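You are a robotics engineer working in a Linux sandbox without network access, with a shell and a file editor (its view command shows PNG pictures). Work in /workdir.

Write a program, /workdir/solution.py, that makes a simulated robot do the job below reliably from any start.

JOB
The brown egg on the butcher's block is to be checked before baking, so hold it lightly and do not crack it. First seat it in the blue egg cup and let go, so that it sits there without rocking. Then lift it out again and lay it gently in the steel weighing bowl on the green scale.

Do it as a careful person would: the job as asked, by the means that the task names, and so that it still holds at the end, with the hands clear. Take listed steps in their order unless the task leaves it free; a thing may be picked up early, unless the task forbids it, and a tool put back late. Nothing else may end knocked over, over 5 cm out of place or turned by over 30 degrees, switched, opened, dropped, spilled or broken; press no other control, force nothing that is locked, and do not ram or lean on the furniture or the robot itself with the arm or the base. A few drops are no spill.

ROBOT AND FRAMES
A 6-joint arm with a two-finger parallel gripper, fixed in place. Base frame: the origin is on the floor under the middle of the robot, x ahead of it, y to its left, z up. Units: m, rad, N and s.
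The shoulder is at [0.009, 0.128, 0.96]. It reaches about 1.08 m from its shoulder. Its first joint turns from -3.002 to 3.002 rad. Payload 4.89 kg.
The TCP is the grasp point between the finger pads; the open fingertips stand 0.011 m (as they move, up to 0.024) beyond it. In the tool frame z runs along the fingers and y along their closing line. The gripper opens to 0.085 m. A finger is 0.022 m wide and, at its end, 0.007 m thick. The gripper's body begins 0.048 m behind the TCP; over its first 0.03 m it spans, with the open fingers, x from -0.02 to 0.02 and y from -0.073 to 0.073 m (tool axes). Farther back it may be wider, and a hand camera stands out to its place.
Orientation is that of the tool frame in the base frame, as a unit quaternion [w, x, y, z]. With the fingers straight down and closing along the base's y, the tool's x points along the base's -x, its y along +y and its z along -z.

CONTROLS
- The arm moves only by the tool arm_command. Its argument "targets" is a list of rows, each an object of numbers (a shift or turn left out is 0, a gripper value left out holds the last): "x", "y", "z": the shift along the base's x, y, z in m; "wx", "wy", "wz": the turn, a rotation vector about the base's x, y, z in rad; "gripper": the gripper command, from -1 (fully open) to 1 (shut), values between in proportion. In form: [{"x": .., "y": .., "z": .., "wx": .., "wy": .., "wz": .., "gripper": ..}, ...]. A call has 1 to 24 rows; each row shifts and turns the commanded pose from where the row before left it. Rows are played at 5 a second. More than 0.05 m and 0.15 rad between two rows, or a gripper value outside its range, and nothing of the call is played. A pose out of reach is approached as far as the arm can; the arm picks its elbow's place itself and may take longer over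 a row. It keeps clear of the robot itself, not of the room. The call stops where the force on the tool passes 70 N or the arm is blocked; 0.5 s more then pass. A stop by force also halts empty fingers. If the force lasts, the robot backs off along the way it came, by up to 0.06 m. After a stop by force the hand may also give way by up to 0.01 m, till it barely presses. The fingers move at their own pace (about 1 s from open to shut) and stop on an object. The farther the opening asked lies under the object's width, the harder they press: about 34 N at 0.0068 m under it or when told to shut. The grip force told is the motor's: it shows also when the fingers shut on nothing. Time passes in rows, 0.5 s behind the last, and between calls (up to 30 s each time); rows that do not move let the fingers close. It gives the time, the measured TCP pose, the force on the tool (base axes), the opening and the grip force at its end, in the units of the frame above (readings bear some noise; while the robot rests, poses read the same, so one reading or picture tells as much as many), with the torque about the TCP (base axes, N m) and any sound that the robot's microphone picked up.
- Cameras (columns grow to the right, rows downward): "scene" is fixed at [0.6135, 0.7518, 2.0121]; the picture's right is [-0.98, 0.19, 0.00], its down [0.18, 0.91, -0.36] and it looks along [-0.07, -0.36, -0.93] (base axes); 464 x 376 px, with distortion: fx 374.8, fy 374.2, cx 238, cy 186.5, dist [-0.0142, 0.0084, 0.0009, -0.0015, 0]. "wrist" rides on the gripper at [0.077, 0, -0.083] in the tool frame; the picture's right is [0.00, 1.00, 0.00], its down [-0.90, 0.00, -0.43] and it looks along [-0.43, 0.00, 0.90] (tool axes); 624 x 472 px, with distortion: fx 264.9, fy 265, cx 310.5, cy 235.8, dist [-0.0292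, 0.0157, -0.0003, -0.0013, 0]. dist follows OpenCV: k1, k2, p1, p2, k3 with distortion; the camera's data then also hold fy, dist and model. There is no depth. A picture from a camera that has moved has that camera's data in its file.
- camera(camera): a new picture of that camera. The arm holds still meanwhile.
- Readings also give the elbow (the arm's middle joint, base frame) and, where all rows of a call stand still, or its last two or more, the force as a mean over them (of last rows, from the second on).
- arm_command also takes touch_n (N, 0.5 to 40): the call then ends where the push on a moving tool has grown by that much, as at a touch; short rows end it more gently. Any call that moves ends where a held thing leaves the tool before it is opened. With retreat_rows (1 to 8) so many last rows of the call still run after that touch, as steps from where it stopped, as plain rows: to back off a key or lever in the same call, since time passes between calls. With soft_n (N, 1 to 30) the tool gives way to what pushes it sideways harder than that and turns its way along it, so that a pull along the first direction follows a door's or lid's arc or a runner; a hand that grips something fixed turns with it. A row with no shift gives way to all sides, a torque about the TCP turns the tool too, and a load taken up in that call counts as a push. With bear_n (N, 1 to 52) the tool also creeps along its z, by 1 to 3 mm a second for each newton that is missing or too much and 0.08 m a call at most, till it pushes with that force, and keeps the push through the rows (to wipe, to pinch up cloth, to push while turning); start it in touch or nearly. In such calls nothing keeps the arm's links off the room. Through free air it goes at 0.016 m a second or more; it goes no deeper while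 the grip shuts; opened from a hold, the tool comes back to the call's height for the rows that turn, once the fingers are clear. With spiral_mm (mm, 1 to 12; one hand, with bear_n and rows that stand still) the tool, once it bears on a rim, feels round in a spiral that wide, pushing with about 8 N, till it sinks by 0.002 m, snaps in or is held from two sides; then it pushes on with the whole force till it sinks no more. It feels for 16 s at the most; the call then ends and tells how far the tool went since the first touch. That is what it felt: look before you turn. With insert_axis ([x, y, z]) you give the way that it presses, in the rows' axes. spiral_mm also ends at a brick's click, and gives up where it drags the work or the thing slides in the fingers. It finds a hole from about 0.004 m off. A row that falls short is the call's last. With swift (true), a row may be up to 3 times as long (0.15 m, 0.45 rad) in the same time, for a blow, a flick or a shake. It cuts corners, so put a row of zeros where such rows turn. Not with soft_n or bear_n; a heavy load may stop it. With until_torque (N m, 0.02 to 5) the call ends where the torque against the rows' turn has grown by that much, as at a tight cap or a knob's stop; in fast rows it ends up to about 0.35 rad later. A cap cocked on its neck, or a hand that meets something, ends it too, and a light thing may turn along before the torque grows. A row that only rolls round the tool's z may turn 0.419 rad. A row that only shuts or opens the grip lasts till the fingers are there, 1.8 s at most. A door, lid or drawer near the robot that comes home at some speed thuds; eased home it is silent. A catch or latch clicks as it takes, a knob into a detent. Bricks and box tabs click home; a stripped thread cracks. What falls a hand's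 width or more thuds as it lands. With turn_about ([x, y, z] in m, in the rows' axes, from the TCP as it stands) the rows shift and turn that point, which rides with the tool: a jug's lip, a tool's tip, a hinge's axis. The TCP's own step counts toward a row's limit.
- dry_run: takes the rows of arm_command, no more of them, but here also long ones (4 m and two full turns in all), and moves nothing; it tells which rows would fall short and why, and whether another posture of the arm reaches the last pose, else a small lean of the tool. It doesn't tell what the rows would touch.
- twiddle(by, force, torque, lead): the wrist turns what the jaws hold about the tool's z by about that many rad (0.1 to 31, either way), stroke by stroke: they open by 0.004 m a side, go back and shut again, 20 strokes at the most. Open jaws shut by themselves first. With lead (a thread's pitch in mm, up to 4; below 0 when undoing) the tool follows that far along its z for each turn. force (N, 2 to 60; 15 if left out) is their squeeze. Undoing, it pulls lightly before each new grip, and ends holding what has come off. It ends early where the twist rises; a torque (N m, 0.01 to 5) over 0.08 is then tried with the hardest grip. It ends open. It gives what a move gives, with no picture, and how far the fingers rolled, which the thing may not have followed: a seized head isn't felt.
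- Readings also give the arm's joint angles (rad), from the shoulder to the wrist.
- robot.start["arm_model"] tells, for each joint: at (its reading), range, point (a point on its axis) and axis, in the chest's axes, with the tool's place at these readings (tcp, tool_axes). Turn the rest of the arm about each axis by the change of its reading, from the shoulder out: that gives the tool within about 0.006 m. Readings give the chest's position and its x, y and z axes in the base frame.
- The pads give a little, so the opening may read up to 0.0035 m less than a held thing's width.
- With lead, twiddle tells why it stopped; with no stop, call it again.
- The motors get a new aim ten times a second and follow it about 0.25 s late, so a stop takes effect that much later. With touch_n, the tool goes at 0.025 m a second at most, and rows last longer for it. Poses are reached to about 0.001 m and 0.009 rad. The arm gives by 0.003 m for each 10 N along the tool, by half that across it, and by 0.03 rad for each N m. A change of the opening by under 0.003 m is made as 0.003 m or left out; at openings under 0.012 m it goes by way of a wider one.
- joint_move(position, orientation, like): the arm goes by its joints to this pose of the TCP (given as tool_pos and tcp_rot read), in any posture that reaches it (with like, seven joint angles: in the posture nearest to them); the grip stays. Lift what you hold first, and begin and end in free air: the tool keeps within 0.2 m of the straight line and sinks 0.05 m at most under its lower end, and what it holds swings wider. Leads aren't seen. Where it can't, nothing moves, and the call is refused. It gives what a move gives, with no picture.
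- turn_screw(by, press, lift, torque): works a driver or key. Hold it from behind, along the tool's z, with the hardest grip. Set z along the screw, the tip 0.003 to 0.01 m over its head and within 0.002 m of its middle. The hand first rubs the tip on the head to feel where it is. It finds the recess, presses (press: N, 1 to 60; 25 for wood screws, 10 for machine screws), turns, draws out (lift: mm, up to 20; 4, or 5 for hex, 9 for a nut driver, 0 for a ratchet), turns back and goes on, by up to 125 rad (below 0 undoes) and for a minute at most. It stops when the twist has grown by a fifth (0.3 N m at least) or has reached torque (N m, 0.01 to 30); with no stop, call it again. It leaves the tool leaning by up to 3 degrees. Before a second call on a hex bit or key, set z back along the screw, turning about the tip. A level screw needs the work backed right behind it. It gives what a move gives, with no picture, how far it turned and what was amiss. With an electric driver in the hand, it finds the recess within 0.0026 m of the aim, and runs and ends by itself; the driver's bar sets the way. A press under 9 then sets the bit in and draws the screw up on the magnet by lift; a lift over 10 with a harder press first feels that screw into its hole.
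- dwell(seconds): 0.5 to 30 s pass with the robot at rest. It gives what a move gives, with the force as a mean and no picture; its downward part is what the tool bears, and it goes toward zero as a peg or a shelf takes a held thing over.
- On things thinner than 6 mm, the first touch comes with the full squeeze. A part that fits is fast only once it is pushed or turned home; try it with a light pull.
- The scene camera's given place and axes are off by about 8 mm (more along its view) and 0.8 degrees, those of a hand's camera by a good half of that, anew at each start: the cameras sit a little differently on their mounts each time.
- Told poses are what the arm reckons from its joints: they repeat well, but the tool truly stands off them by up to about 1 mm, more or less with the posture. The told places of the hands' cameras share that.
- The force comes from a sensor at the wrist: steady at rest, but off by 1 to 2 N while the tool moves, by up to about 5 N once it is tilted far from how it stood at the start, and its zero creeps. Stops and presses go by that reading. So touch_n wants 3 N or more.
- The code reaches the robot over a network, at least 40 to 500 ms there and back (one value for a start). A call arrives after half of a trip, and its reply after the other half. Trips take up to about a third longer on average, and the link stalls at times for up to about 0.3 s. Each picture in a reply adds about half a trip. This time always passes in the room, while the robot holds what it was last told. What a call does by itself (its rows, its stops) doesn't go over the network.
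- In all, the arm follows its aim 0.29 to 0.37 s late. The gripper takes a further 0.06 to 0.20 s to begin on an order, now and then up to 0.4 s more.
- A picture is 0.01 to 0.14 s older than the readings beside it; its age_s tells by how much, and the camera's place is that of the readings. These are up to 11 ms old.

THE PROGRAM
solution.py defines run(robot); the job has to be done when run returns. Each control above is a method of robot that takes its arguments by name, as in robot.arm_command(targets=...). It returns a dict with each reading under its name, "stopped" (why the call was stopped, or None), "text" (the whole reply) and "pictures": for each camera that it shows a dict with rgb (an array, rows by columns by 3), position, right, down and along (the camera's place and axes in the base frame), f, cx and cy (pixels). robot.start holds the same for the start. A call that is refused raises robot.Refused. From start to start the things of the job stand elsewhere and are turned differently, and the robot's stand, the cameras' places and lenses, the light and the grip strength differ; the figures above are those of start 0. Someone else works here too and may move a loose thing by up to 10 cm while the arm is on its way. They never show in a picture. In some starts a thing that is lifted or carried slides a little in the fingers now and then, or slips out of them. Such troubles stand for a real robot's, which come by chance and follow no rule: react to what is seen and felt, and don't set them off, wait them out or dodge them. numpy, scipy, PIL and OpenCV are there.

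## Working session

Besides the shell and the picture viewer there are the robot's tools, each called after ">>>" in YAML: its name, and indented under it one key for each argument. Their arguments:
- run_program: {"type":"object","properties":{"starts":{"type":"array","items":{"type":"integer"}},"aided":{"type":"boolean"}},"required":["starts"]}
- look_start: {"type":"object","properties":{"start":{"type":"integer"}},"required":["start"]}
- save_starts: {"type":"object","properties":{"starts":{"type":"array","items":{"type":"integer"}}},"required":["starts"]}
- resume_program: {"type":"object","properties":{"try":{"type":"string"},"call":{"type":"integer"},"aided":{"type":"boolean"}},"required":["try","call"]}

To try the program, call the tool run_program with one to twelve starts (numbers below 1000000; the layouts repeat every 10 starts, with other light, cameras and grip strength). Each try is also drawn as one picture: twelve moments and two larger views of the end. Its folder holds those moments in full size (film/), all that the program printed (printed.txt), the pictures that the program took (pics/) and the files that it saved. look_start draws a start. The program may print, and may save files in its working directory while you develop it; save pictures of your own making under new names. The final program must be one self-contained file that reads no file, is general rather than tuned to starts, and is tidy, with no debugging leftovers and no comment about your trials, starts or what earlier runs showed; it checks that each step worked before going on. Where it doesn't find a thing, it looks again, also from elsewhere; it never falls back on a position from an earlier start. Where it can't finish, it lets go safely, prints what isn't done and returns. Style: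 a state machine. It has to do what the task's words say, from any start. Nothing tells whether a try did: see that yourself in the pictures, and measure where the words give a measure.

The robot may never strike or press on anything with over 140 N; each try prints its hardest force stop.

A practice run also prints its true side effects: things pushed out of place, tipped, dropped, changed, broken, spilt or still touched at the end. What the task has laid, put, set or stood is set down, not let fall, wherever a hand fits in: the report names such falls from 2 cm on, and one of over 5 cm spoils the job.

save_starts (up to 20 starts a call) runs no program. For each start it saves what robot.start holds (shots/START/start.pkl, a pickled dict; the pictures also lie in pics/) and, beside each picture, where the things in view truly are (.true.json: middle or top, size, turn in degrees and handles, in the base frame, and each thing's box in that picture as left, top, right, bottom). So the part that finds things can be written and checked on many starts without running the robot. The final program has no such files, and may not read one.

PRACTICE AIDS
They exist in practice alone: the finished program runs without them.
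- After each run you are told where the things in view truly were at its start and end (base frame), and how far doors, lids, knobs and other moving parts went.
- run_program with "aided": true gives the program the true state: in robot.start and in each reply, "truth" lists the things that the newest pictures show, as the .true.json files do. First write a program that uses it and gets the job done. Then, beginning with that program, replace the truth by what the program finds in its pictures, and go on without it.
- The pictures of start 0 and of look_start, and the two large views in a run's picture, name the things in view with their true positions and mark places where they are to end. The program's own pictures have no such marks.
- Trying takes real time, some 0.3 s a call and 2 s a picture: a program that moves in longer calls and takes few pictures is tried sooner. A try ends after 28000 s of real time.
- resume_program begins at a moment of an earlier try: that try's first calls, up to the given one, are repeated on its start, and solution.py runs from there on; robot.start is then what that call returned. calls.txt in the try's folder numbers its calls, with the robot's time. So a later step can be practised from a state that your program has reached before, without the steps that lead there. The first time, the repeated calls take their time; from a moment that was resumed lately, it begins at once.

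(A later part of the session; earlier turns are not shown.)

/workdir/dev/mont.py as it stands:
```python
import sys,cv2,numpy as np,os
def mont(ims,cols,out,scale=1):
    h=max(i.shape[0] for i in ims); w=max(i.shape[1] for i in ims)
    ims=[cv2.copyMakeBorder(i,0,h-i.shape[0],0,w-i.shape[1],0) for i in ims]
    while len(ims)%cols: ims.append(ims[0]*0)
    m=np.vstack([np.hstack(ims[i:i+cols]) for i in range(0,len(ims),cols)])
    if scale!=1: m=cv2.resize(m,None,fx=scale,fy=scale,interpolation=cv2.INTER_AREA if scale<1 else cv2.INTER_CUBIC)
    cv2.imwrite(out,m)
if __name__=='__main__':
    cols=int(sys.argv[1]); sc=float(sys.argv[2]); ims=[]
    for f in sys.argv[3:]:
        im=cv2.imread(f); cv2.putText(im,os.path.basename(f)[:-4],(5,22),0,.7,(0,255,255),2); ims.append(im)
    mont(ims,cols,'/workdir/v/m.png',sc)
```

```bash
cd /workdir/runs; for s in 2 3 4; do echo "== $s"; sed -e 's/ M \[[^]]*\]//' -e 's/ q \[[^]]*\]//' -e 's/\] \[[^]]*\] F/] F/' -e 's/ None \[\]//' 004_start$s/out.txt | grep -vE "^(at|over|lift|rel|time|tool_pos|tcp_rot|moment|joint|elbow|chest|wrist_force)" | cut -c1-130; done
```

```text
== 2
grip t 16.0 [0.6921, 0.4927, 0.9602] F [0.2, -0.5, -0.1] gap 0.042 gf 4.6
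down t 28.1 [0.5738, 0.1827, 0.9909] F [0.2, -0.3, 0.1] gap 0.042 gf 4.4 stopped in row 9: the force on the tool changed by as muc
     rel {'name': 'egg', 'centre': [0.573, 0.183, 0.979], 'size': [0.043, 0.043, 0.057], 'yaw': -102.0, 'tilt': 1, 'foot_top_z': [
0.0430 from 0.0488: 0.0428   0.0 | 0.0428   0.1 | 0.0428   0.0
0.0425 from 0.0476: 0.0428   0.1 | 0.0428   0.1 | 0.0428   0.0
0.0420 from 0.0476: 0.0420   0.3 | 0.0420   0.7 | 0.0420   0.6
0.0415 from 0.0480: 0.0420   0.6 | 0.0420   0.7 | 0.0420   0.2
0.0410 from 0.0480: 0.0420   2.0 | 0.0420   1.4 | 0.0420   1.8
0.0405 from 0.0480: 0.0420   1.9 | 0.0420   1.4 | 0.0420   1.6
0.0400 from 0.0480: 0.0420   4.0 | 0.0420   4.1 | 0.0420   3.9
0.0395 from 0.0476: 0.0420   4.2 | 0.0420   4.0 | 0.0420   4.2
0.0390 from 0.0476: 0.0420   5.6 | 0.0420   5.5 | 0.0420   5.4
0.0385 from 0.0476: 0.0420  19.4 | 0.0420  19.3 | 0.0420  19.0
0.0380 from 0.0484: 0.0420  19.4 | 0.0420  19.6 | 0.0420  19.3
0.0375 from 0.0484: 0.0420  19.2 | 0.0420  19.2 | 0.0420  19.5
0.0370 from 0.0484: 0.0420  19.0 | 0.0420  19.2 | 0.0420  19.7
0.0365 from 0.0484: 0.0420  19.0 | 0.0420  19.1 | 0.0420  19.9
small steps
0.0445: 0.0444   0.1
0.0435: 0.0444   0.1
0.0425: 0.0444   0.1
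0.0415: 0.0420   1.1
0.0405: 0.0420   0.4
0.0395: 0.0420  19.1
0.0385: 0.0420  18.5
0.0375: 0.0420  18.7
0.0365: 0.0420  19.0
back off
0.0385: 0.0420  19.0
0.0395: 0.0420  18.5
0.0405: 0.0420  19.1
0.0415: 0.0420   1.0
0.0425: 0.0420   0.8
0.0435: 0.0420   1.2
0.0445: 0.0448   0.2
     end {'name': 'egg', 'centre': [0.573, 0.182, 0.979], 'size': [0.043, 0.043, 0.057], 'yaw': -102.0, 'tilt': 1, 'foot_top_z': [
     up {'name': 'egg', 'centre': [0.573, 0.182, 0.979], 'size': [0.043, 0.043, 0.057], 'yaw': -102.0, 'tilt': 1, 'foot_top_z': [0
== 3
grip t 17.3 [0.759, 0.3231, 0.9604] F [-0.4, 0.4, 0.5] gap 0.0425 gf 18.4
down t 28.6 [0.6844, 0.4188, 0.991] F [0.3, 0.1, 0.3] gap 0.042 gf 17.5 stopped in row 10: the force on the tool changed by as muc
     rel {'name': 'egg', 'centre': [0.684, 0.419, 0.98], 'size': [0.043, 0.043, 0.057], 'yaw': -149.0, 'tilt': 0, 'foot_top_z': [0
0.0430 from 0.0485: 0.0435   0.1 | 0.0435   0.1 | 0.0435   0.1
0.0425 from 0.0485: 0.0425   0.1 | 0.0425   0.1 | 0.0425   0.0
0.0420 from 0.0485: 0.0425   0.0 | 0.0425   0.0 | 0.0425   0.0
0.0415 from 0.0485: 0.0425   1.7 | 0.0425   1.7 | 0.0425   1.6
0.0410 from 0.0485: 0.0425  17.6 | 0.0425  18.1 | 0.0425  18.5
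0.0405 from 0.0475: 0.0425  18.4 | 0.0425  18.0 | 0.0425  17.8
0.0400 from 0.0480: 0.0425  18.0 | 0.0425  18.1 | 0.0425  18.5
0.0395 from 0.0480: 0.0425  18.7 | 0.0425  18.7 | 0.0425  18.4
0.0390 from 0.0480: 0.0425  18.9 | 0.0425  18.0 | 0.0425  18.9
0.0385 from 0.0480: 0.0425  18.5 | 0.0425  18.7 | 0.0425  19.0
0.0380 from 0.0480: 0.0425  18.9 | 0.0425  18.4 | 0.0425  18.2
0.0375 from 0.0480: 0.0425  18.3 | 0.0425  18.6 | 0.0425  18.5
0.0370 from 0.0480: 0.0425  19.1 | 0.0425  18.9 | 0.0425  18.5
0.0365 from 0.0480: 0.0425  18.6 | 0.0425  19.0 | 0.0425  18.8
small steps
0.0445: 0.0447   0.1
0.0435: 0.0447   0.1
0.0425: 0.0425   0.7
0.0415: 0.0425   0.8
0.0405: 0.0425  18.5
0.0395: 0.0425  18.3
0.0385: 0.0425  18.2
0.0375: 0.0425  18.3
0.0365: 0.0425  17.8
back off
0.0385: 0.0425  18.5
0.0395: 0.0425  18.0
0.0405: 0.0425  18.2
0.0415: 0.0425   0.9
0.0425: 0.0425   1.0
0.0435: 0.0425   0.7
0.0445: 0.0452   0.0
     end {'name': 'egg', 'centre': [0.684, 0.419, 0.98], 'size': [0.043, 0.043, 0.057], 'yaw': -149.0, 'tilt': 1, 'foot_top_z': [0
mean force: [0.05, 0.42, -0.75]
finger_gap: 0.0605
gripper_force: 0.0
heard: crash
     dropped {'name': 'egg', 'centre': [-3.698, -0.91, -59.973], 'size': [0.043, 0.043, 0.057], 'yaw': -158.0, 'tilt': 19, 'foot_t
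== 4
grip t 19.8 [0.6958, 0.3008, 0.9602] F [0.0, 0.1, 0.0] gap 0.042 gf 5.1
down t 30.0 [0.7443, 0.421, 0.9908] F [0.8, 0.3, 0.1] gap 0.042 gf 5.0 stopped in row 10: the force on the tool changed by as much
     rel {'name': 'egg', 'centre': [0.745, 0.421, 0.979], 'size': [0.043, 0.043, 0.057], 'yaw': -8.0, 'tilt': 1, 'foot_top_z': [0.
0.0430 from 0.0480: 0.0428   0.0 | 0.0428   0.1 | 0.0428   0.1
0.0425 from 0.0480: 0.0428   0.0 | 0.0428   0.1 | 0.0428   0.0
0.0420 from 0.0480: 0.0420   0.0 | 0.0420   0.3 | 0.0420   0.5
0.0415 from 0.0480: 0.0420   0.1 | 0.0420   0.1 | 0.0420   0.0
0.0410 from 0.0480: 0.0416   1.1 | 0.0416   2.0 | 0.0416   1.3
0.0405 from 0.0476: 0.0416   2.3 | 0.0416   2.3 | 0.0416   2.1
0.0400 from 0.0476: 0.0416   4.3 | 0.0416   3.9 | 0.0416   4.0
0.0395 from 0.0488: 0.0416   3.8 | 0.0416   4.2 | 0.0416   3.7
0.0390 from 0.0488: 0.0416   6.4 | 0.0416   6.3 | 0.0416   6.5
0.0385 from 0.0484: 0.0416   6.4 | 0.0416   6.5 | 0.0416   6.2
0.0380 from 0.0484: 0.0416   6.2 | 0.0416   6.7 | 0.0416   5.8
0.0375 from 0.0484: 0.0416  21.4 | 0.0416  21.2 | 0.0416  20.7
0.0370 from 0.0484: 0.0416  21.5 | 0.0416  21.0 | 0.0416  20.9
0.0365 from 0.0484: 0.0416  20.9 | 0.0416  21.3 | 0.0416  20.9
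small steps
0.0445: 0.0445   0.0
0.0435: 0.0445   0.0
0.0425: 0.0445   0.1
0.0415: 0.0416   1.1
0.0405: 0.0416   1.2
0.0395: 0.0416  20.6
0.0385: 0.0416  21.1
0.0375: 0.0416  20.8
0.0365: 0.0416  20.9
back off
0.0385: 0.0416  20.7
0.0395: 0.0416  20.6
0.0405: 0.0416  20.8
0.0415: 0.0416   0.6
0.0425: 0.0416   0.8
0.0435: 0.0449   0.1
0.0445: 0.0449   0.0
     end {'name': 'egg', 'centre': [0.745, 0.421, 0.979], 'size': [0.043, 0.043, 0.057], 'yaw': -8.0, 'tilt': 2, 'foot_top_z': [0.
shut t 163.4 [0.7447, 0.4211, 0.9938] F [-0.2, -0.3, 0.1] gap 0.0416 gf 21.4
mean force: [-0.05, -0.26, 0.0]
finger_gap: 0.0416
gripper_force: 21.4
     shut {'name': 'egg', 'centre': [0.745, 0.421, 0.979], 'size': [0.043, 0.043, 0.057], 'yaw': -8.0, 'tilt': 2, 'foot_top_z': [0
     up {'name': 'egg', 'centre': [0.745, 0.421, 0.979], 'size': [0.043, 0.043, 0.057], 'yaw': -8.0, 'tilt': 2, 'foot_top_z': [0.9
```

```bash
cd /workdir/dev
cat > motion.py <<'EOF'
import pickle, sys
from collections import namedtuple
import numpy as np, cv2
from scipy.spatial.transform import Rotation

UP = np.array([0.0, 0.0, 1.0])
rad = np.radians
def unit(v): return v / np.linalg.norm(v, axis=-1, keepdims=True)
def level(a): return np.array([np.cos(a), np.sin(a), 0.0])
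def wrap(a): return (a + np.pi) % (2 * np.pi) - np.pi

class Pose(namedtuple('Pose', 'position heading tilt')):
    @property
    def axes(self):
        ahead = level(self.heading)
        x = ahead * np.cos(self.tilt) + UP * np.sin(self.tilt)
        z = ahead * np.sin(self.tilt) - UP * np.cos(self.tilt)
        return np.column_stack([x, np.cross(z, x), z])
    def shifted(self, s): return self._replace(position=self.position + s)

class Arm:
    def __init__(self, robot):
        self.robot=robot; self.last=robot.start; self.log=[('start','all',robot.start)]
        self.base=np.array([0.06,0,0.96])
    def bearing(self,p): return np.arctan2(p[1]-self.base[1],p[0]-self.base[0])
    @property
    def axes(self):
        w,x,y,z=self.last['tcp_rot']; return Rotation.from_quat([x,y,z,w]).as_matrix()
    @property
    def pose(self):
        A=self.axes; h=np.arctan2(A[0,1],-A[1,1])+np.pi
        h=np.arctan2(*np.cross(A[:,1],-UP)[1::-1])
        return Pose(np.array(self.last['tool_pos']),h,np.arctan2(A[2,0],-A[2,2]))
    def unwound(self,p):
        b=self.bearing(p.position)-0.2
        return b+(p.heading-b)%(2*np.pi)
    def go(self,goal,step=0.035,turn=0.12,**k):
        a=self.pose; h0=self.unwound(a); h1=self.unwound(goal)
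        n=max(1,int(np.ceil(max(np.linalg.norm(goal.position-a.position)/step,np.hypot(h1-h0,goal.tilt-a.tilt)/turn))))
        rows=[]; p,A=a.position,self.axes
        for s in np.arange(1,n+1)/n:
            q=Pose(a.position+s*(goal.position-a.position),h0+s*(h1-h0),a.tilt+s*(goal.tilt-a.tilt))
            rows.append(dict(zip(['x','y','z','wx','wy','wz'],map(float,np.r_[q.position-p,Rotation.from_matrix(q.axes@A.T).as_rotvec()]))))
            p,A=q.position,q.axes
        if not k: rows.append({})
        for i in range(0,len(rows),24):
            self.last=self.robot.arm_command(targets=rows[i:i+24],**k)
            if self.last['stopped']: break
    def grip(self,w,rows=1):
        self.last=self.robot.arm_command(targets=[{'gripper':float(1-2*w/0.085)}]+[{}]*rows)
    def show(s,tag):
        l=s.last
        print(tag,'t',l['time'],l['tool_pos'],'F',l['wrist_force'],'gap',l['finger_gap'],'gf',l['gripper_force'],(l['stopped'] or '')[:40])
    def pic(s,tag,cam='wrist'):
        r=s.robot.camera(camera=cam)
        s.log.append((tag,cam,r))
        return r
EOF
cat > exp4.py <<'EOF'

def run(robot):
    sys.stdout=open('out.txt','w',buffering=1)
    a=Arm(robot)
    try: job(robot,a)
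    finally: pickle.dump(a.log,open('log.pkl','wb'))

def job(robot,a):
    S={}
    def upd(truth):
        for t in truth:
            if t['name']=='egg': S['egg']=np.array(t['centre']); S['tilt']=t['tilt']
            if t['name']=='scale bowl': S['bowl']=np.array(t['top'])
        cups=[np.array(t['centre']) for t in truth if t['name']=='egg cup' and t['yaw']!=90.0]
        if cups:
            c=cups[0] if 'cup' not in S else min(cups,key=lambda c:np.linalg.norm(c-S['cup']))
            if 'cup' not in S or np.linalg.norm(c-S['cup'])<0.105: S['cup']=c
    upd(robot.start['truth'])
    def tr(tag,cam='wrist'):
        r=a.pic(tag,cam); upd(r['truth']); a.last=r if 'finger_gap' in r else a.last
        l=a.last
        print(tag,'t',l['time'],l['tool_pos'],'gap',l['finger_gap'],'gf',l['gripper_force'],'| egg',S['egg'],S['tilt'],'cup',S['cup'][:2])
    def cam_at(point,dist,heading,tilt):
        A=Pose(point,heading,tilt).axes
        along=A@[-0.43,0,0.903]
        return Pose(point-along*dist-A@[0.077,0,-0.083],heading,tilt)
    def stance(point,heading,tilt,below=0.006):
        A=Pose(point,heading,tilt).axes
        side=np.sign(tilt)*min(0.005,abs(tilt)*0.01)
        d=(below-(0.011-abs(side))*abs(np.sin(tilt))*0.6)/np.cos(tilt)
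        return Pose(point-A[:,2]*(0.022-d)+A[:,0]*side,heading,tilt)
    def exact(p,**k): a.go(p,**k); a.go(p)
    mid=(S['cup']+S['egg'])/2; mid[2]=0.92
    b=a.bearing(mid); r=min(np.linalg.norm(mid[:2]-a.base[:2]),0.68); hub=a.base+level(b)*r; hub[2]=0.92
    a.go(Pose(hub-level(b)*0.02+UP*0.36,b+np.pi,rad(0))); tr('s0')
    a.go(Pose(hub+level(b-1.57)*0.08+UP*0.36,b+rad(100),rad(20))); tr('s1')
    a.go(Pose(hub-level(b)*0.06+UP*0.36,b+rad(15),rad(35))); tr('s2')
    bowl=S['bowl']; bb=a.bearing(bowl)
    a.go(Pose(bowl-level(bb)*0.24+level(bb-1.57)*0.12+UP*0.2,bb+rad(35),rad(45))); tr('b0')
    a.go(Pose(bowl-level(bb)*0.16+UP*0.2,bb+rad(12),rad(40))); tr('b1')
    a.go(Pose(hub-level(b)*0.06+UP*0.36,b+rad(15),rad(35)))
    a.go(cam_at(S['cup'],0.27,a.bearing(S['cup'])+rad(15),rad(42))); tr('c0')
    a.go(cam_at(S['egg'],0.25,a.bearing(S['egg'])+rad(15),rad(45))); tr('e0')
    far=max(np.linalg.norm(S[k][:2]-a.base[:2]) for k in('egg','cup'))
    tilt=rad(35 if far>0.95 else 25 if far>0.8 else 0)
    a.grip(0.062)
    for i in range(3):
        e=S['egg'].copy()
        g=stance(e-UP*0.003,a.bearing(e)+rad(12),tilt)
        a.go(g.shifted(UP*0.055)); tr('e1')
        if np.linalg.norm(e-S['egg'])<0.003: break
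    exact(g,step=0.015); tr('e2')
    a.grip(0.048,0); a.grip(0.040,2); tr('e3')
    a.go(g.shifted(UP*0.05),step=0.01); tr('h0')
    for i in range(3):
        c=S['cup'].copy(); c[2]=0.980
        p=stance(c-UP*0.003,a.bearing(c)+rad(12),tilt)
        a.go(p.shifted(UP*0.035-level(p.heading)*0.06),step=0.025); tr('h1')
        if np.linalg.norm(c[:2]-S['cup'][:2])<0.003: break
    exact(p.shifted(UP*0.025),step=0.02); tr('h2')
    a.go(p.shifted(UP*0.006),step=0.008)
    a.go(p.shifted(-UP*0.004),step=0.001,touch_n=3); a.show('seat'); tr('h3')
    a.grip(0.049,1); a.grip(0.062,1)
    a.go(a.pose.shifted(UP*0.055),step=0.012); tr('k0')
    c=S['cup'].copy(); b=a.bearing(c); r=min(np.linalg.norm(c[:2]-a.base[:2]),0.68); hub=a.base+level(b)*r; hub[2]=1.12
    a.go(a.pose._replace(position=hub)); a.go(Pose(hub,b+np.pi,-rad(35)))
    g=stance(S['egg']-UP*0.003,b+np.pi,-rad(35))
    a.go(g.shifted(UP*0.055)); tr('k1')
    a.go(g.shifted(UP*0.008),step=0.015);a.go(g,step=0.002,touch_n=3); a.show('down'); tr('k2'); tr('k2s','scene')
    a.grip(0.048,0); a.grip(0.040,2); tr('k3')
    a.go(g.shifted(UP*0.05),step=0.01); tr('k4')
    hub[2]=1.15
    a.go(a.pose._replace(position=hub),step=0.025); hub[2]=1.29
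    a.go(Pose(hub,b+rad(15),rad(45)),step=0.025)
    p=stance(bowl+UP*0.021,bb+rad(12),rad(45))
    a.go(p.shifted(UP*0.12-level(bb)*0.06),step=0.025); tr('w0')
    a.go(p.shifted(UP*0.015),step=0.015); tr('w1')
    a.go(p.shifted(-UP*0.01),step=0.0015,touch_n=3); a.show('lay'); tr('w2');  tr('w2s','scene')
    a.grip(0.046,4); a.grip(0.062,1)
    a.go(p.shifted(UP*0.11-level(bb)*0.04),step=0.015); tr('w3')
    robot.dwell(seconds=3); tr('w4'); print('offset',S['egg']-bowl)
EOF
cat motion.py exp4.py > ../solution.py; python3 -c "
from motion import *
for h,t in [(0.3,0.4),(3.5,-0.5),(2,0.1)]:
    class R: start={'tool_pos':[.5,.2,1.2],'tcp_rot':list(np.roll(Rotation.from_matrix(Pose(0,h,t).axes).as_quat(),1))}
    print(Arm(R).pose)"
```

```text
Pose(position=array([0.5, 0.2, 1.2]), heading=np.float64(0.29999999999999993), tilt=np.float64(0.4))
Pose(position=array([0.5, 0.2, 1.2]), heading=np.float64(-2.7831853071795862), tilt=np.float64(-0.49999999999999994))
Pose(position=array([0.5, 0.2, 1.2]), heading=np.float64(2.0), tilt=np.float64(0.09999999999999999))
```

>>> run_program:
  starts: [20,25,26]
  aided: true

```text
start 20: the program ran to its end; ended at 113 s after 68 calls; force stops 0; side effects: none; picture: runs/005_start20/film.png
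truly, at the start (base frame, m): egg middle [0.939, 0.489, 0.948], turned -144.0 degrees; egg cup middle [0.655, 0.414, 0.944], turned 136.0 degrees; scale bowl top [0.425, 0.715, 1.14], turned 98.0 degrees
truly, at the end (base frame, m): egg middle [0.417, 0.714, 1.159], turned 177.0 degrees; egg cup middle [0.654, 0.415, 0.944], turned 137.0 degrees; scale bowl top [0.425, 0.714, 1.14], turned 98.0 degrees; steel weighing bowl middle [0.425, 0.714, 1.171], turned 98.0 degrees; processor lid middle [0.435, 0.935, 1.234], turned 70.0 degrees; group lock lever middle [0.658, 0.77, 1.2], turned to 0.3 degrees (shut 0.0, open 80.0); green kitchen scale middle [0.424, 0.715, 1.011], turned 98.0 degrees; processor bowl middle [0.428, 0.917, 1.114], turned 70.0 degrees; processor whisk middle [0.435, 0.935, 1.099], turned to 0.0 degrees (shut 0.0, open 360.0); brown-handled portafilter middle [0.758, 0.857, 1.248], turned 119.0 degrees; clear food box lid middle [0.45, 0.485, 0.968], turned 78.0 degrees; flapjack middle [0.434, 0.546, 0.937], turned 81.0 degrees; espresso mode dial middle [0.76, 0.744, 1.167], turned to 0.0 degrees (shut 0.0, open 120.0); flapjack middle [0.489, 0.534, 0.937], turned 78.0 degrees; dark green cloth middle [0.42, 0.439, 0.961], its own corners [[0.483, 0.322, 0.923], [0.526, 0.534, 0.975], [0.378, 0.564, 0.943], [0.32, 0.354, 0.926]], 84% lying open; food processor middle [0.435, 0.935, 0.99], turned 70.0 degrees
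truly, parts that move: group lock lever turns from 0 (shut) to 80 (open) degrees: 0.3 at the start, 0.3 to 0.3 on the way, 0.3 at the end; espresso mode dial turns from 0 (shut) to 120 (open) degrees: 0 at the start, 0 to 0 on the way, 0 at the end; scale cradle slides from -3 (shut) to 18 (open) mm: 0 at the start, 0 to 0 on the way, 0 at the end; processor whisk turns from 0 (shut) to 360 (open) degrees: 0 at the start, 0 to 0 on the way, 0 at the end; steam valve turns from 0 (shut) to 120 (open) degrees: 0 at the start, 0 to 0 on the way, 0 at the end; espresso machine drip tray slides from 0 (shut) to 90 (open) mm: 0 at the start, 0 to 0 on the way, 0 at the end; right block drawer slides from 0 (shut) to 343 (open) mm: 22 at the start, 22 to 22 on the way, 22 at the end; food processor dial turns from 0 (shut) to 120 (open) degrees: 0 at the start, 0 to 0 on the way, 0 at the end

start 25: the program ran to its end; ended at 133 s after 69 calls; force stops 0; side effects: none; picture: runs/005_start25/film.png
truly, at the start (base frame, m): egg middle [0.88, 0.326, 0.948], turned 124.0 degrees; egg cup middle [0.971, 0.086, 0.944], turned 76.0 degrees; scale bowl top [0.475, 0.665, 1.14], turned 98.0 degrees; dark green cloth middle [0.47, 0.389, 0.961], its own corners [[0.533, 0.272, 0.923], [0.576, 0.484, 0.975], [0.428, 0.514, 0.943], [0.37, 0.304, 0.926]], 84% lying open
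truly, at the end (base frame, m): egg middle [0.476, 0.671, 1.159], turned -27.0 degrees; egg cup middle [0.971, 0.086, 0.944], turned 76.0 degrees; scale bowl top [0.475, 0.665, 1.14], turned 98.0 degrees; steel weighing bowl middle [0.475, 0.665, 1.171], turned 98.0 degrees; processor lid middle [0.485, 0.885, 1.234], turned 70.0 degrees; group lock lever middle [0.708, 0.72, 1.2], turned to 0.3 degrees (shut 0.0, open 80.0); processor bowl middle [0.478, 0.867, 1.114], turned 70.0 degrees; processor whisk middle [0.485, 0.885, 1.099], turned to 0.0 degrees (shut 0.0, open 360.0); brown-handled portafilter middle [0.808, 0.808, 1.248], turned 119.0 degrees; clear food box lid middle [0.5, 0.435, 0.968], turned 78.0 degrees; flapjack middle [0.484, 0.496, 0.937], turned 81.0 degrees; espresso mode dial middle [0.81, 0.694, 1.167], turned to 0.0 degrees (shut 0.0, open 120.0); flapjack middle [0.539, 0.484, 0.937], turned 78.0 degrees; food processor middle [0.485, 0.885, 0.99], turned 70.0 degrees; dark green cloth middle [0.47, 0.389, 0.961], its own corners [[0.533, 0.272, 0.923], [0.576, 0.484, 0.975], [0.428, 0.514, 0.943], [0.37, 0.304, 0.926]], 84% lying open; food processor dial middle [0.564, 0.856, 0.978], turned to 0.0 degrees (shut 0.0, open 120.0)
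truly, parts that move: group lock lever turns from 0 (shut) to 80 (open) degrees: 0.3 at the start, 0.3 to 0.3 on the way, 0.3 at the end; processor whisk turns from 0 (shut) to 360 (open) degrees: 0 at the start, 0 to 0 on the way, 0 at the end; espresso mode dial turns from 0 (shut) to 120 (open) degrees: 0 at the start, 0 to 0 on the way, 0 at the end; food processor dial turns from 0 (shut) to 120 (open) degrees: 0 at the start, 0 to 0 on the way, 0 at the end

start 26: the program ran to its end; ended at 119 s after 69 calls; force stops 0; side effects: none; picture: runs/005_start26/film.png
truly, at the start (base frame, m): egg middle [0.741, 0.29, 0.948], turned -38.0 degrees; egg cup middle [0.549, 0.013, 0.944], turned 62.0 degrees; scale bowl top [0.475, 0.665, 1.14], turned 98.0 degrees; dark green cloth middle [0.47, 0.389, 0.961], its own corners [[0.533, 0.272, 0.923], [0.576, 0.484, 0.975], [0.428, 0.514, 0.943], [0.37, 0.304, 0.926]], 84% lying open
truly, at the end (base frame, m): egg middle [0.477, 0.668, 1.16], turned 171.0 degrees; egg cup middle [0.551, 0.014, 0.944], turned 61.0 degrees; scale bowl top [0.475, 0.665, 1.14], turned 98.0 degrees; steel weighing bowl middle [0.475, 0.665, 1.171], turned 98.0 degrees; processor lid middle [0.485, 0.885, 1.234], turned 70.0 degrees; green kitchen scale middle [0.474, 0.665, 1.011], turned 98.0 degrees; group lock lever middle [0.708, 0.72, 1.2], turned to 0.3 degrees (shut 0.0, open 80.0); processor bowl middle [0.478, 0.867, 1.114], turned 70.0 degrees; processor whisk middle [0.485, 0.885, 1.099], turned to 0.0 degrees (shut 0.0, open 360.0); brown-handled portafilter middle [0.808, 0.808, 1.248], turned 119.0 degrees; clear food box lid middle [0.5, 0.435, 0.968], turned 78.0 degrees; flapjack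 middle [0.484, 0.496, 0.937], turned 81.0 degrees; espresso mode dial middle [0.81, 0.694, 1.167], turned to 0.0 degrees (shut 0.0, open 120.0); flapjack middle [0.539, 0.484, 0.937], turned 78.0 degrees; food processor middle [0.485, 0.885, 0.99], turned 70.0 degrees; dark green cloth middle [0.47, 0.389, 0.961], its own corners [[0.533, 0.272, 0.923], [0.576, 0.484, 0.975], [0.428, 0.514, 0.943], [0.37, 0.304, 0.926]], 84% lying open
truly, parts that move: group lock lever turns from 0 (shut) to 80 (open) degrees: 0.3 at the start, 0.3 to 0.3 on the way, 0.3 at the end; processor whisk turns from 0 (shut) to 360 (open) degrees: 0 at the start, 0 to 0 on the way, 0 at the end; espresso mode dial turns from 0 (shut) to 120 (open) degrees: 0 at the start, 0 to 0 on the way, 0 at the end; food processor dial turns from 0 (shut) to 120 (open) degrees: 0 at the start, 0 to 0 on the way, 0 at the end
```

```bash
cd /workdir/runs; for s in 20 26; do echo "== $s"; grep -vE "^(s[012]|b[01]|c0|e0|k2s|w2s)" 005_start$s/out.txt | cut -c1-130; done; cat > ../dev/showlog.py <<'EOF'
import pickle,sys,cv2
from mont import mont
log=pickle.load(open(f'/workdir/runs/{sys.argv[1]}/log.pkl','rb')); ims=[]
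for tag,cam,r in log:
    if tag in sys.argv[4:]:
        im=r['pictures'][cam]['rgb'][:,:,::-1].copy(); cv2.putText(im,tag,(5,25),0,1,(0,255,255),2); ims.append(im)
mont(ims,int(sys.argv[2]),'/workdir/v/m.png',float(sys.argv[3]))
EOF
cd ../dev; python3 showlog.py 005_start20 4 0.65 s0 s1 s2 b0 b1 e0 e1 e2 h0 h1 h2 h3 k0 k1 k2 k2s k4 w0 w2 w4
```

```text
== 20
e1 t 28.9 [0.9346, 0.4855, 1.0169] gap 0.0624 gf 0.1 | egg [0.939 0.489 0.948] 0 cup [0.655 0.414]
e2 t 32.4 [0.9349, 0.4853, 0.9615] gap 0.0624 gf 0.1 | egg [0.939 0.489 0.948] 0 cup [0.655 0.414]
e3 t 36.3 [0.9349, 0.4854, 0.9616] gap 0.0428 gf 16.7 | egg [0.939 0.489 0.948] 1 cup [0.655 0.414]
h0 t 38.9 [0.935, 0.4849, 1.0121] gap 0.0428 gf 16.6 | egg [0.939 0.489 0.999] 0 cup [0.655 0.414]
h1 t 43.1 [0.6101, 0.3662, 1.0287] gap 0.0428 gf 16.8 | egg [0.614 0.37  1.015] 0 cup [0.655 0.414]
h2 t 46.6 [0.6514, 0.4101, 1.0191] gap 0.0428 gf 16.9 | egg [0.655 0.414 1.006] 0 cup [0.655 0.414]
seat t 51.4 [0.6508, 0.4103, 0.9926] F [0.3, 1.0, -0.1] gap 0.0428 gf 17.2 stopped in row 10: the force on the tool
h3 t 51.4 [0.6508, 0.4103, 0.9926] gap 0.0428 gf 17.2 | egg [0.654 0.414 0.98 ] 0 cup [0.654 0.414]
k0 t 57.2 [0.6505, 0.4102, 1.0475] gap 0.0624 gf 0.0 | egg [0.654 0.414 0.98 ] 0 cup [0.654 0.414]
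k1 t 68.3 [0.649, 0.4108, 1.0486] gap 0.0624 gf 0.0 | egg [0.654 0.414 0.98 ] 0 cup [0.654 0.414]
down t 72.6 [0.649, 0.4106, 0.9936] F [-0.3, 1.3, -0.3] gap 0.0624 gf 0.1 
k2 t 72.6 [0.649, 0.4106, 0.9936] gap 0.0624 gf 0.1 | egg [0.654 0.414 0.98 ] 0 cup [0.654 0.414]
k3 t 76.6 [0.6491, 0.4106, 0.9936] gap 0.0424 gf 16.4 | egg [0.654 0.415 0.979] 1 cup [0.654 0.415]
k4 t 79.2 [0.6486, 0.4108, 1.0439] gap 0.0424 gf 16.3 | egg [0.654 0.415 1.03 ] 1 cup [0.654 0.415]
w0 t 93.0 [0.396, 0.6532, 1.2957] gap 0.042 gf 19.7 | egg [0.399 0.666 1.285] 79 cup [0.654 0.415]
w1 t 96.2 [0.4235, 0.7058, 1.1918] gap 0.042 gf 19.4 | egg [0.426 0.718 1.181] 78 cup [0.654 0.415]
lay t 100.6 [0.4234, 0.7078, 1.171] F [0.0, 1.7, 1.1] gap 0.042 gf 19.2 stopped in row 17: the force on the tool
w2 t 100.6 [0.4234, 0.7078, 1.171] gap 0.042 gf 19.2 | egg [0.427 0.72  1.161] 79 cup [0.654 0.415]
w3 t 108.1 [0.4045, 0.6707, 1.2861] gap 0.0624 gf 0.0 | egg [0.417 0.714 1.159] 98 cup [0.654 0.415]
w4 t 108.1 [0.4045, 0.6707, 1.2861] gap 0.0624 gf 0.0 | egg [0.417 0.714 1.159] 98 cup [0.654 0.415]
offset [-0.008 -0.001  0.019]
== 26
e1 t 32.0 [0.7411, 0.2903, 1.0162] gap 0.0624 gf 0.0 | egg [0.741 0.29  0.948] 0 cup [0.549 0.013]
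e2 t 35.6 [0.7413, 0.29, 0.9604] gap 0.0624 gf 0.1 | egg [0.741 0.29  0.948] 0 cup [0.549 0.013]
e3 t 39.6 [0.7412, 0.2901, 0.9606] gap 0.0417 gf 17.3 | egg [0.741 0.29  0.948] 0 cup [0.549 0.013]
h0 t 42.3 [0.7409, 0.2903, 1.0109] gap 0.0417 gf 20.0 | egg [0.741 0.29  0.997] 3 cup [0.549 0.013]
h1 t 47.0 [0.4914, -0.0013, 1.0285] gap 0.0417 gf 19.9 | egg [ 4.930e-01 -1.000e-03  1.014e+00] 6 cup [0.549 0.013]
h2 t 50.6 [0.549, 0.0129, 1.0181] gap 0.0417 gf 19.9 | egg [0.55  0.013 1.003] 6 cup [0.549 0.013]
seat t 54.9 [0.5488, 0.0131, 0.9947] F [0.0, 0.3, 0.3] gap 0.0417 gf 20.6 stopped in row 7: the force on the tool 
h3 t 54.9 [0.5488, 0.0131, 0.9947] gap 0.0417 gf 20.6 | egg [0.55  0.013 0.98 ] 6 cup [0.551 0.013]
k0 t 60.6 [0.5487, 0.0132, 1.05] gap 0.0621 gf 0.1 | egg [0.55  0.014 0.98 ] 6 cup [0.551 0.014]
k1 t 71.4 [0.5439, 0.0131, 1.0491] gap 0.0621 gf 0.1 | egg [0.55  0.014 0.98 ] 6 cup [0.551 0.014]
down t 75.6 [0.5451, 0.0142, 0.9939] F [-0.5, 0.7, 0.7] gap 0.0621 gf 0.1 
k2 t 75.6 [0.5451, 0.0142, 0.9939] gap 0.0621 gf 0.1 | egg [0.55  0.014 0.98 ] 6 cup [0.551 0.014]
k3 t 79.5 [0.5451, 0.0142, 0.994] gap 0.0423 gf 16.8 | egg [0.55  0.015 0.98 ] 6 cup [0.551 0.014]
k4 t 82.0 [0.5433, 0.0138, 1.0432] gap 0.0423 gf 16.3 | egg [0.549 0.014 1.029] 6 cup [0.551 0.014]
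w0 t 98.9 [0.4408, 0.6058, 1.2955] gap 0.0411 gf 17.6 | egg [0.447 0.62  1.283] 78 cup [0.551 0.014]
w1 t 102.0 [0.4727, 0.6572, 1.192] gap 0.0411 gf 16.5 | egg [0.478 0.672 1.18 ] 78 cup [0.551 0.014]
lay t 106.3 [0.4725, 0.6571, 1.1734] F [-0.6, -0.4, 1.3] gap 0.0411 gf 17.0 stopped in row 16: the force on the tool
w2 t 106.3 [0.4725, 0.6571, 1.1734] gap 0.0411 gf 17.0 | egg [0.478 0.672 1.161] 78 cup [0.551 0.014]
w3 t 113.8 [0.4506, 0.6227, 1.2868] gap 0.0615 gf 0.1 | egg [0.477 0.668 1.16 ] 90 cup [0.551 0.014]
w4 t 113.8 [0.4506, 0.6227, 1.2868] gap 0.0615 gf 0.1 | egg [0.477 0.668 1.16 ] 90 cup [0.551 0.014]
offset [0.002 0.003 0.02 ]
```

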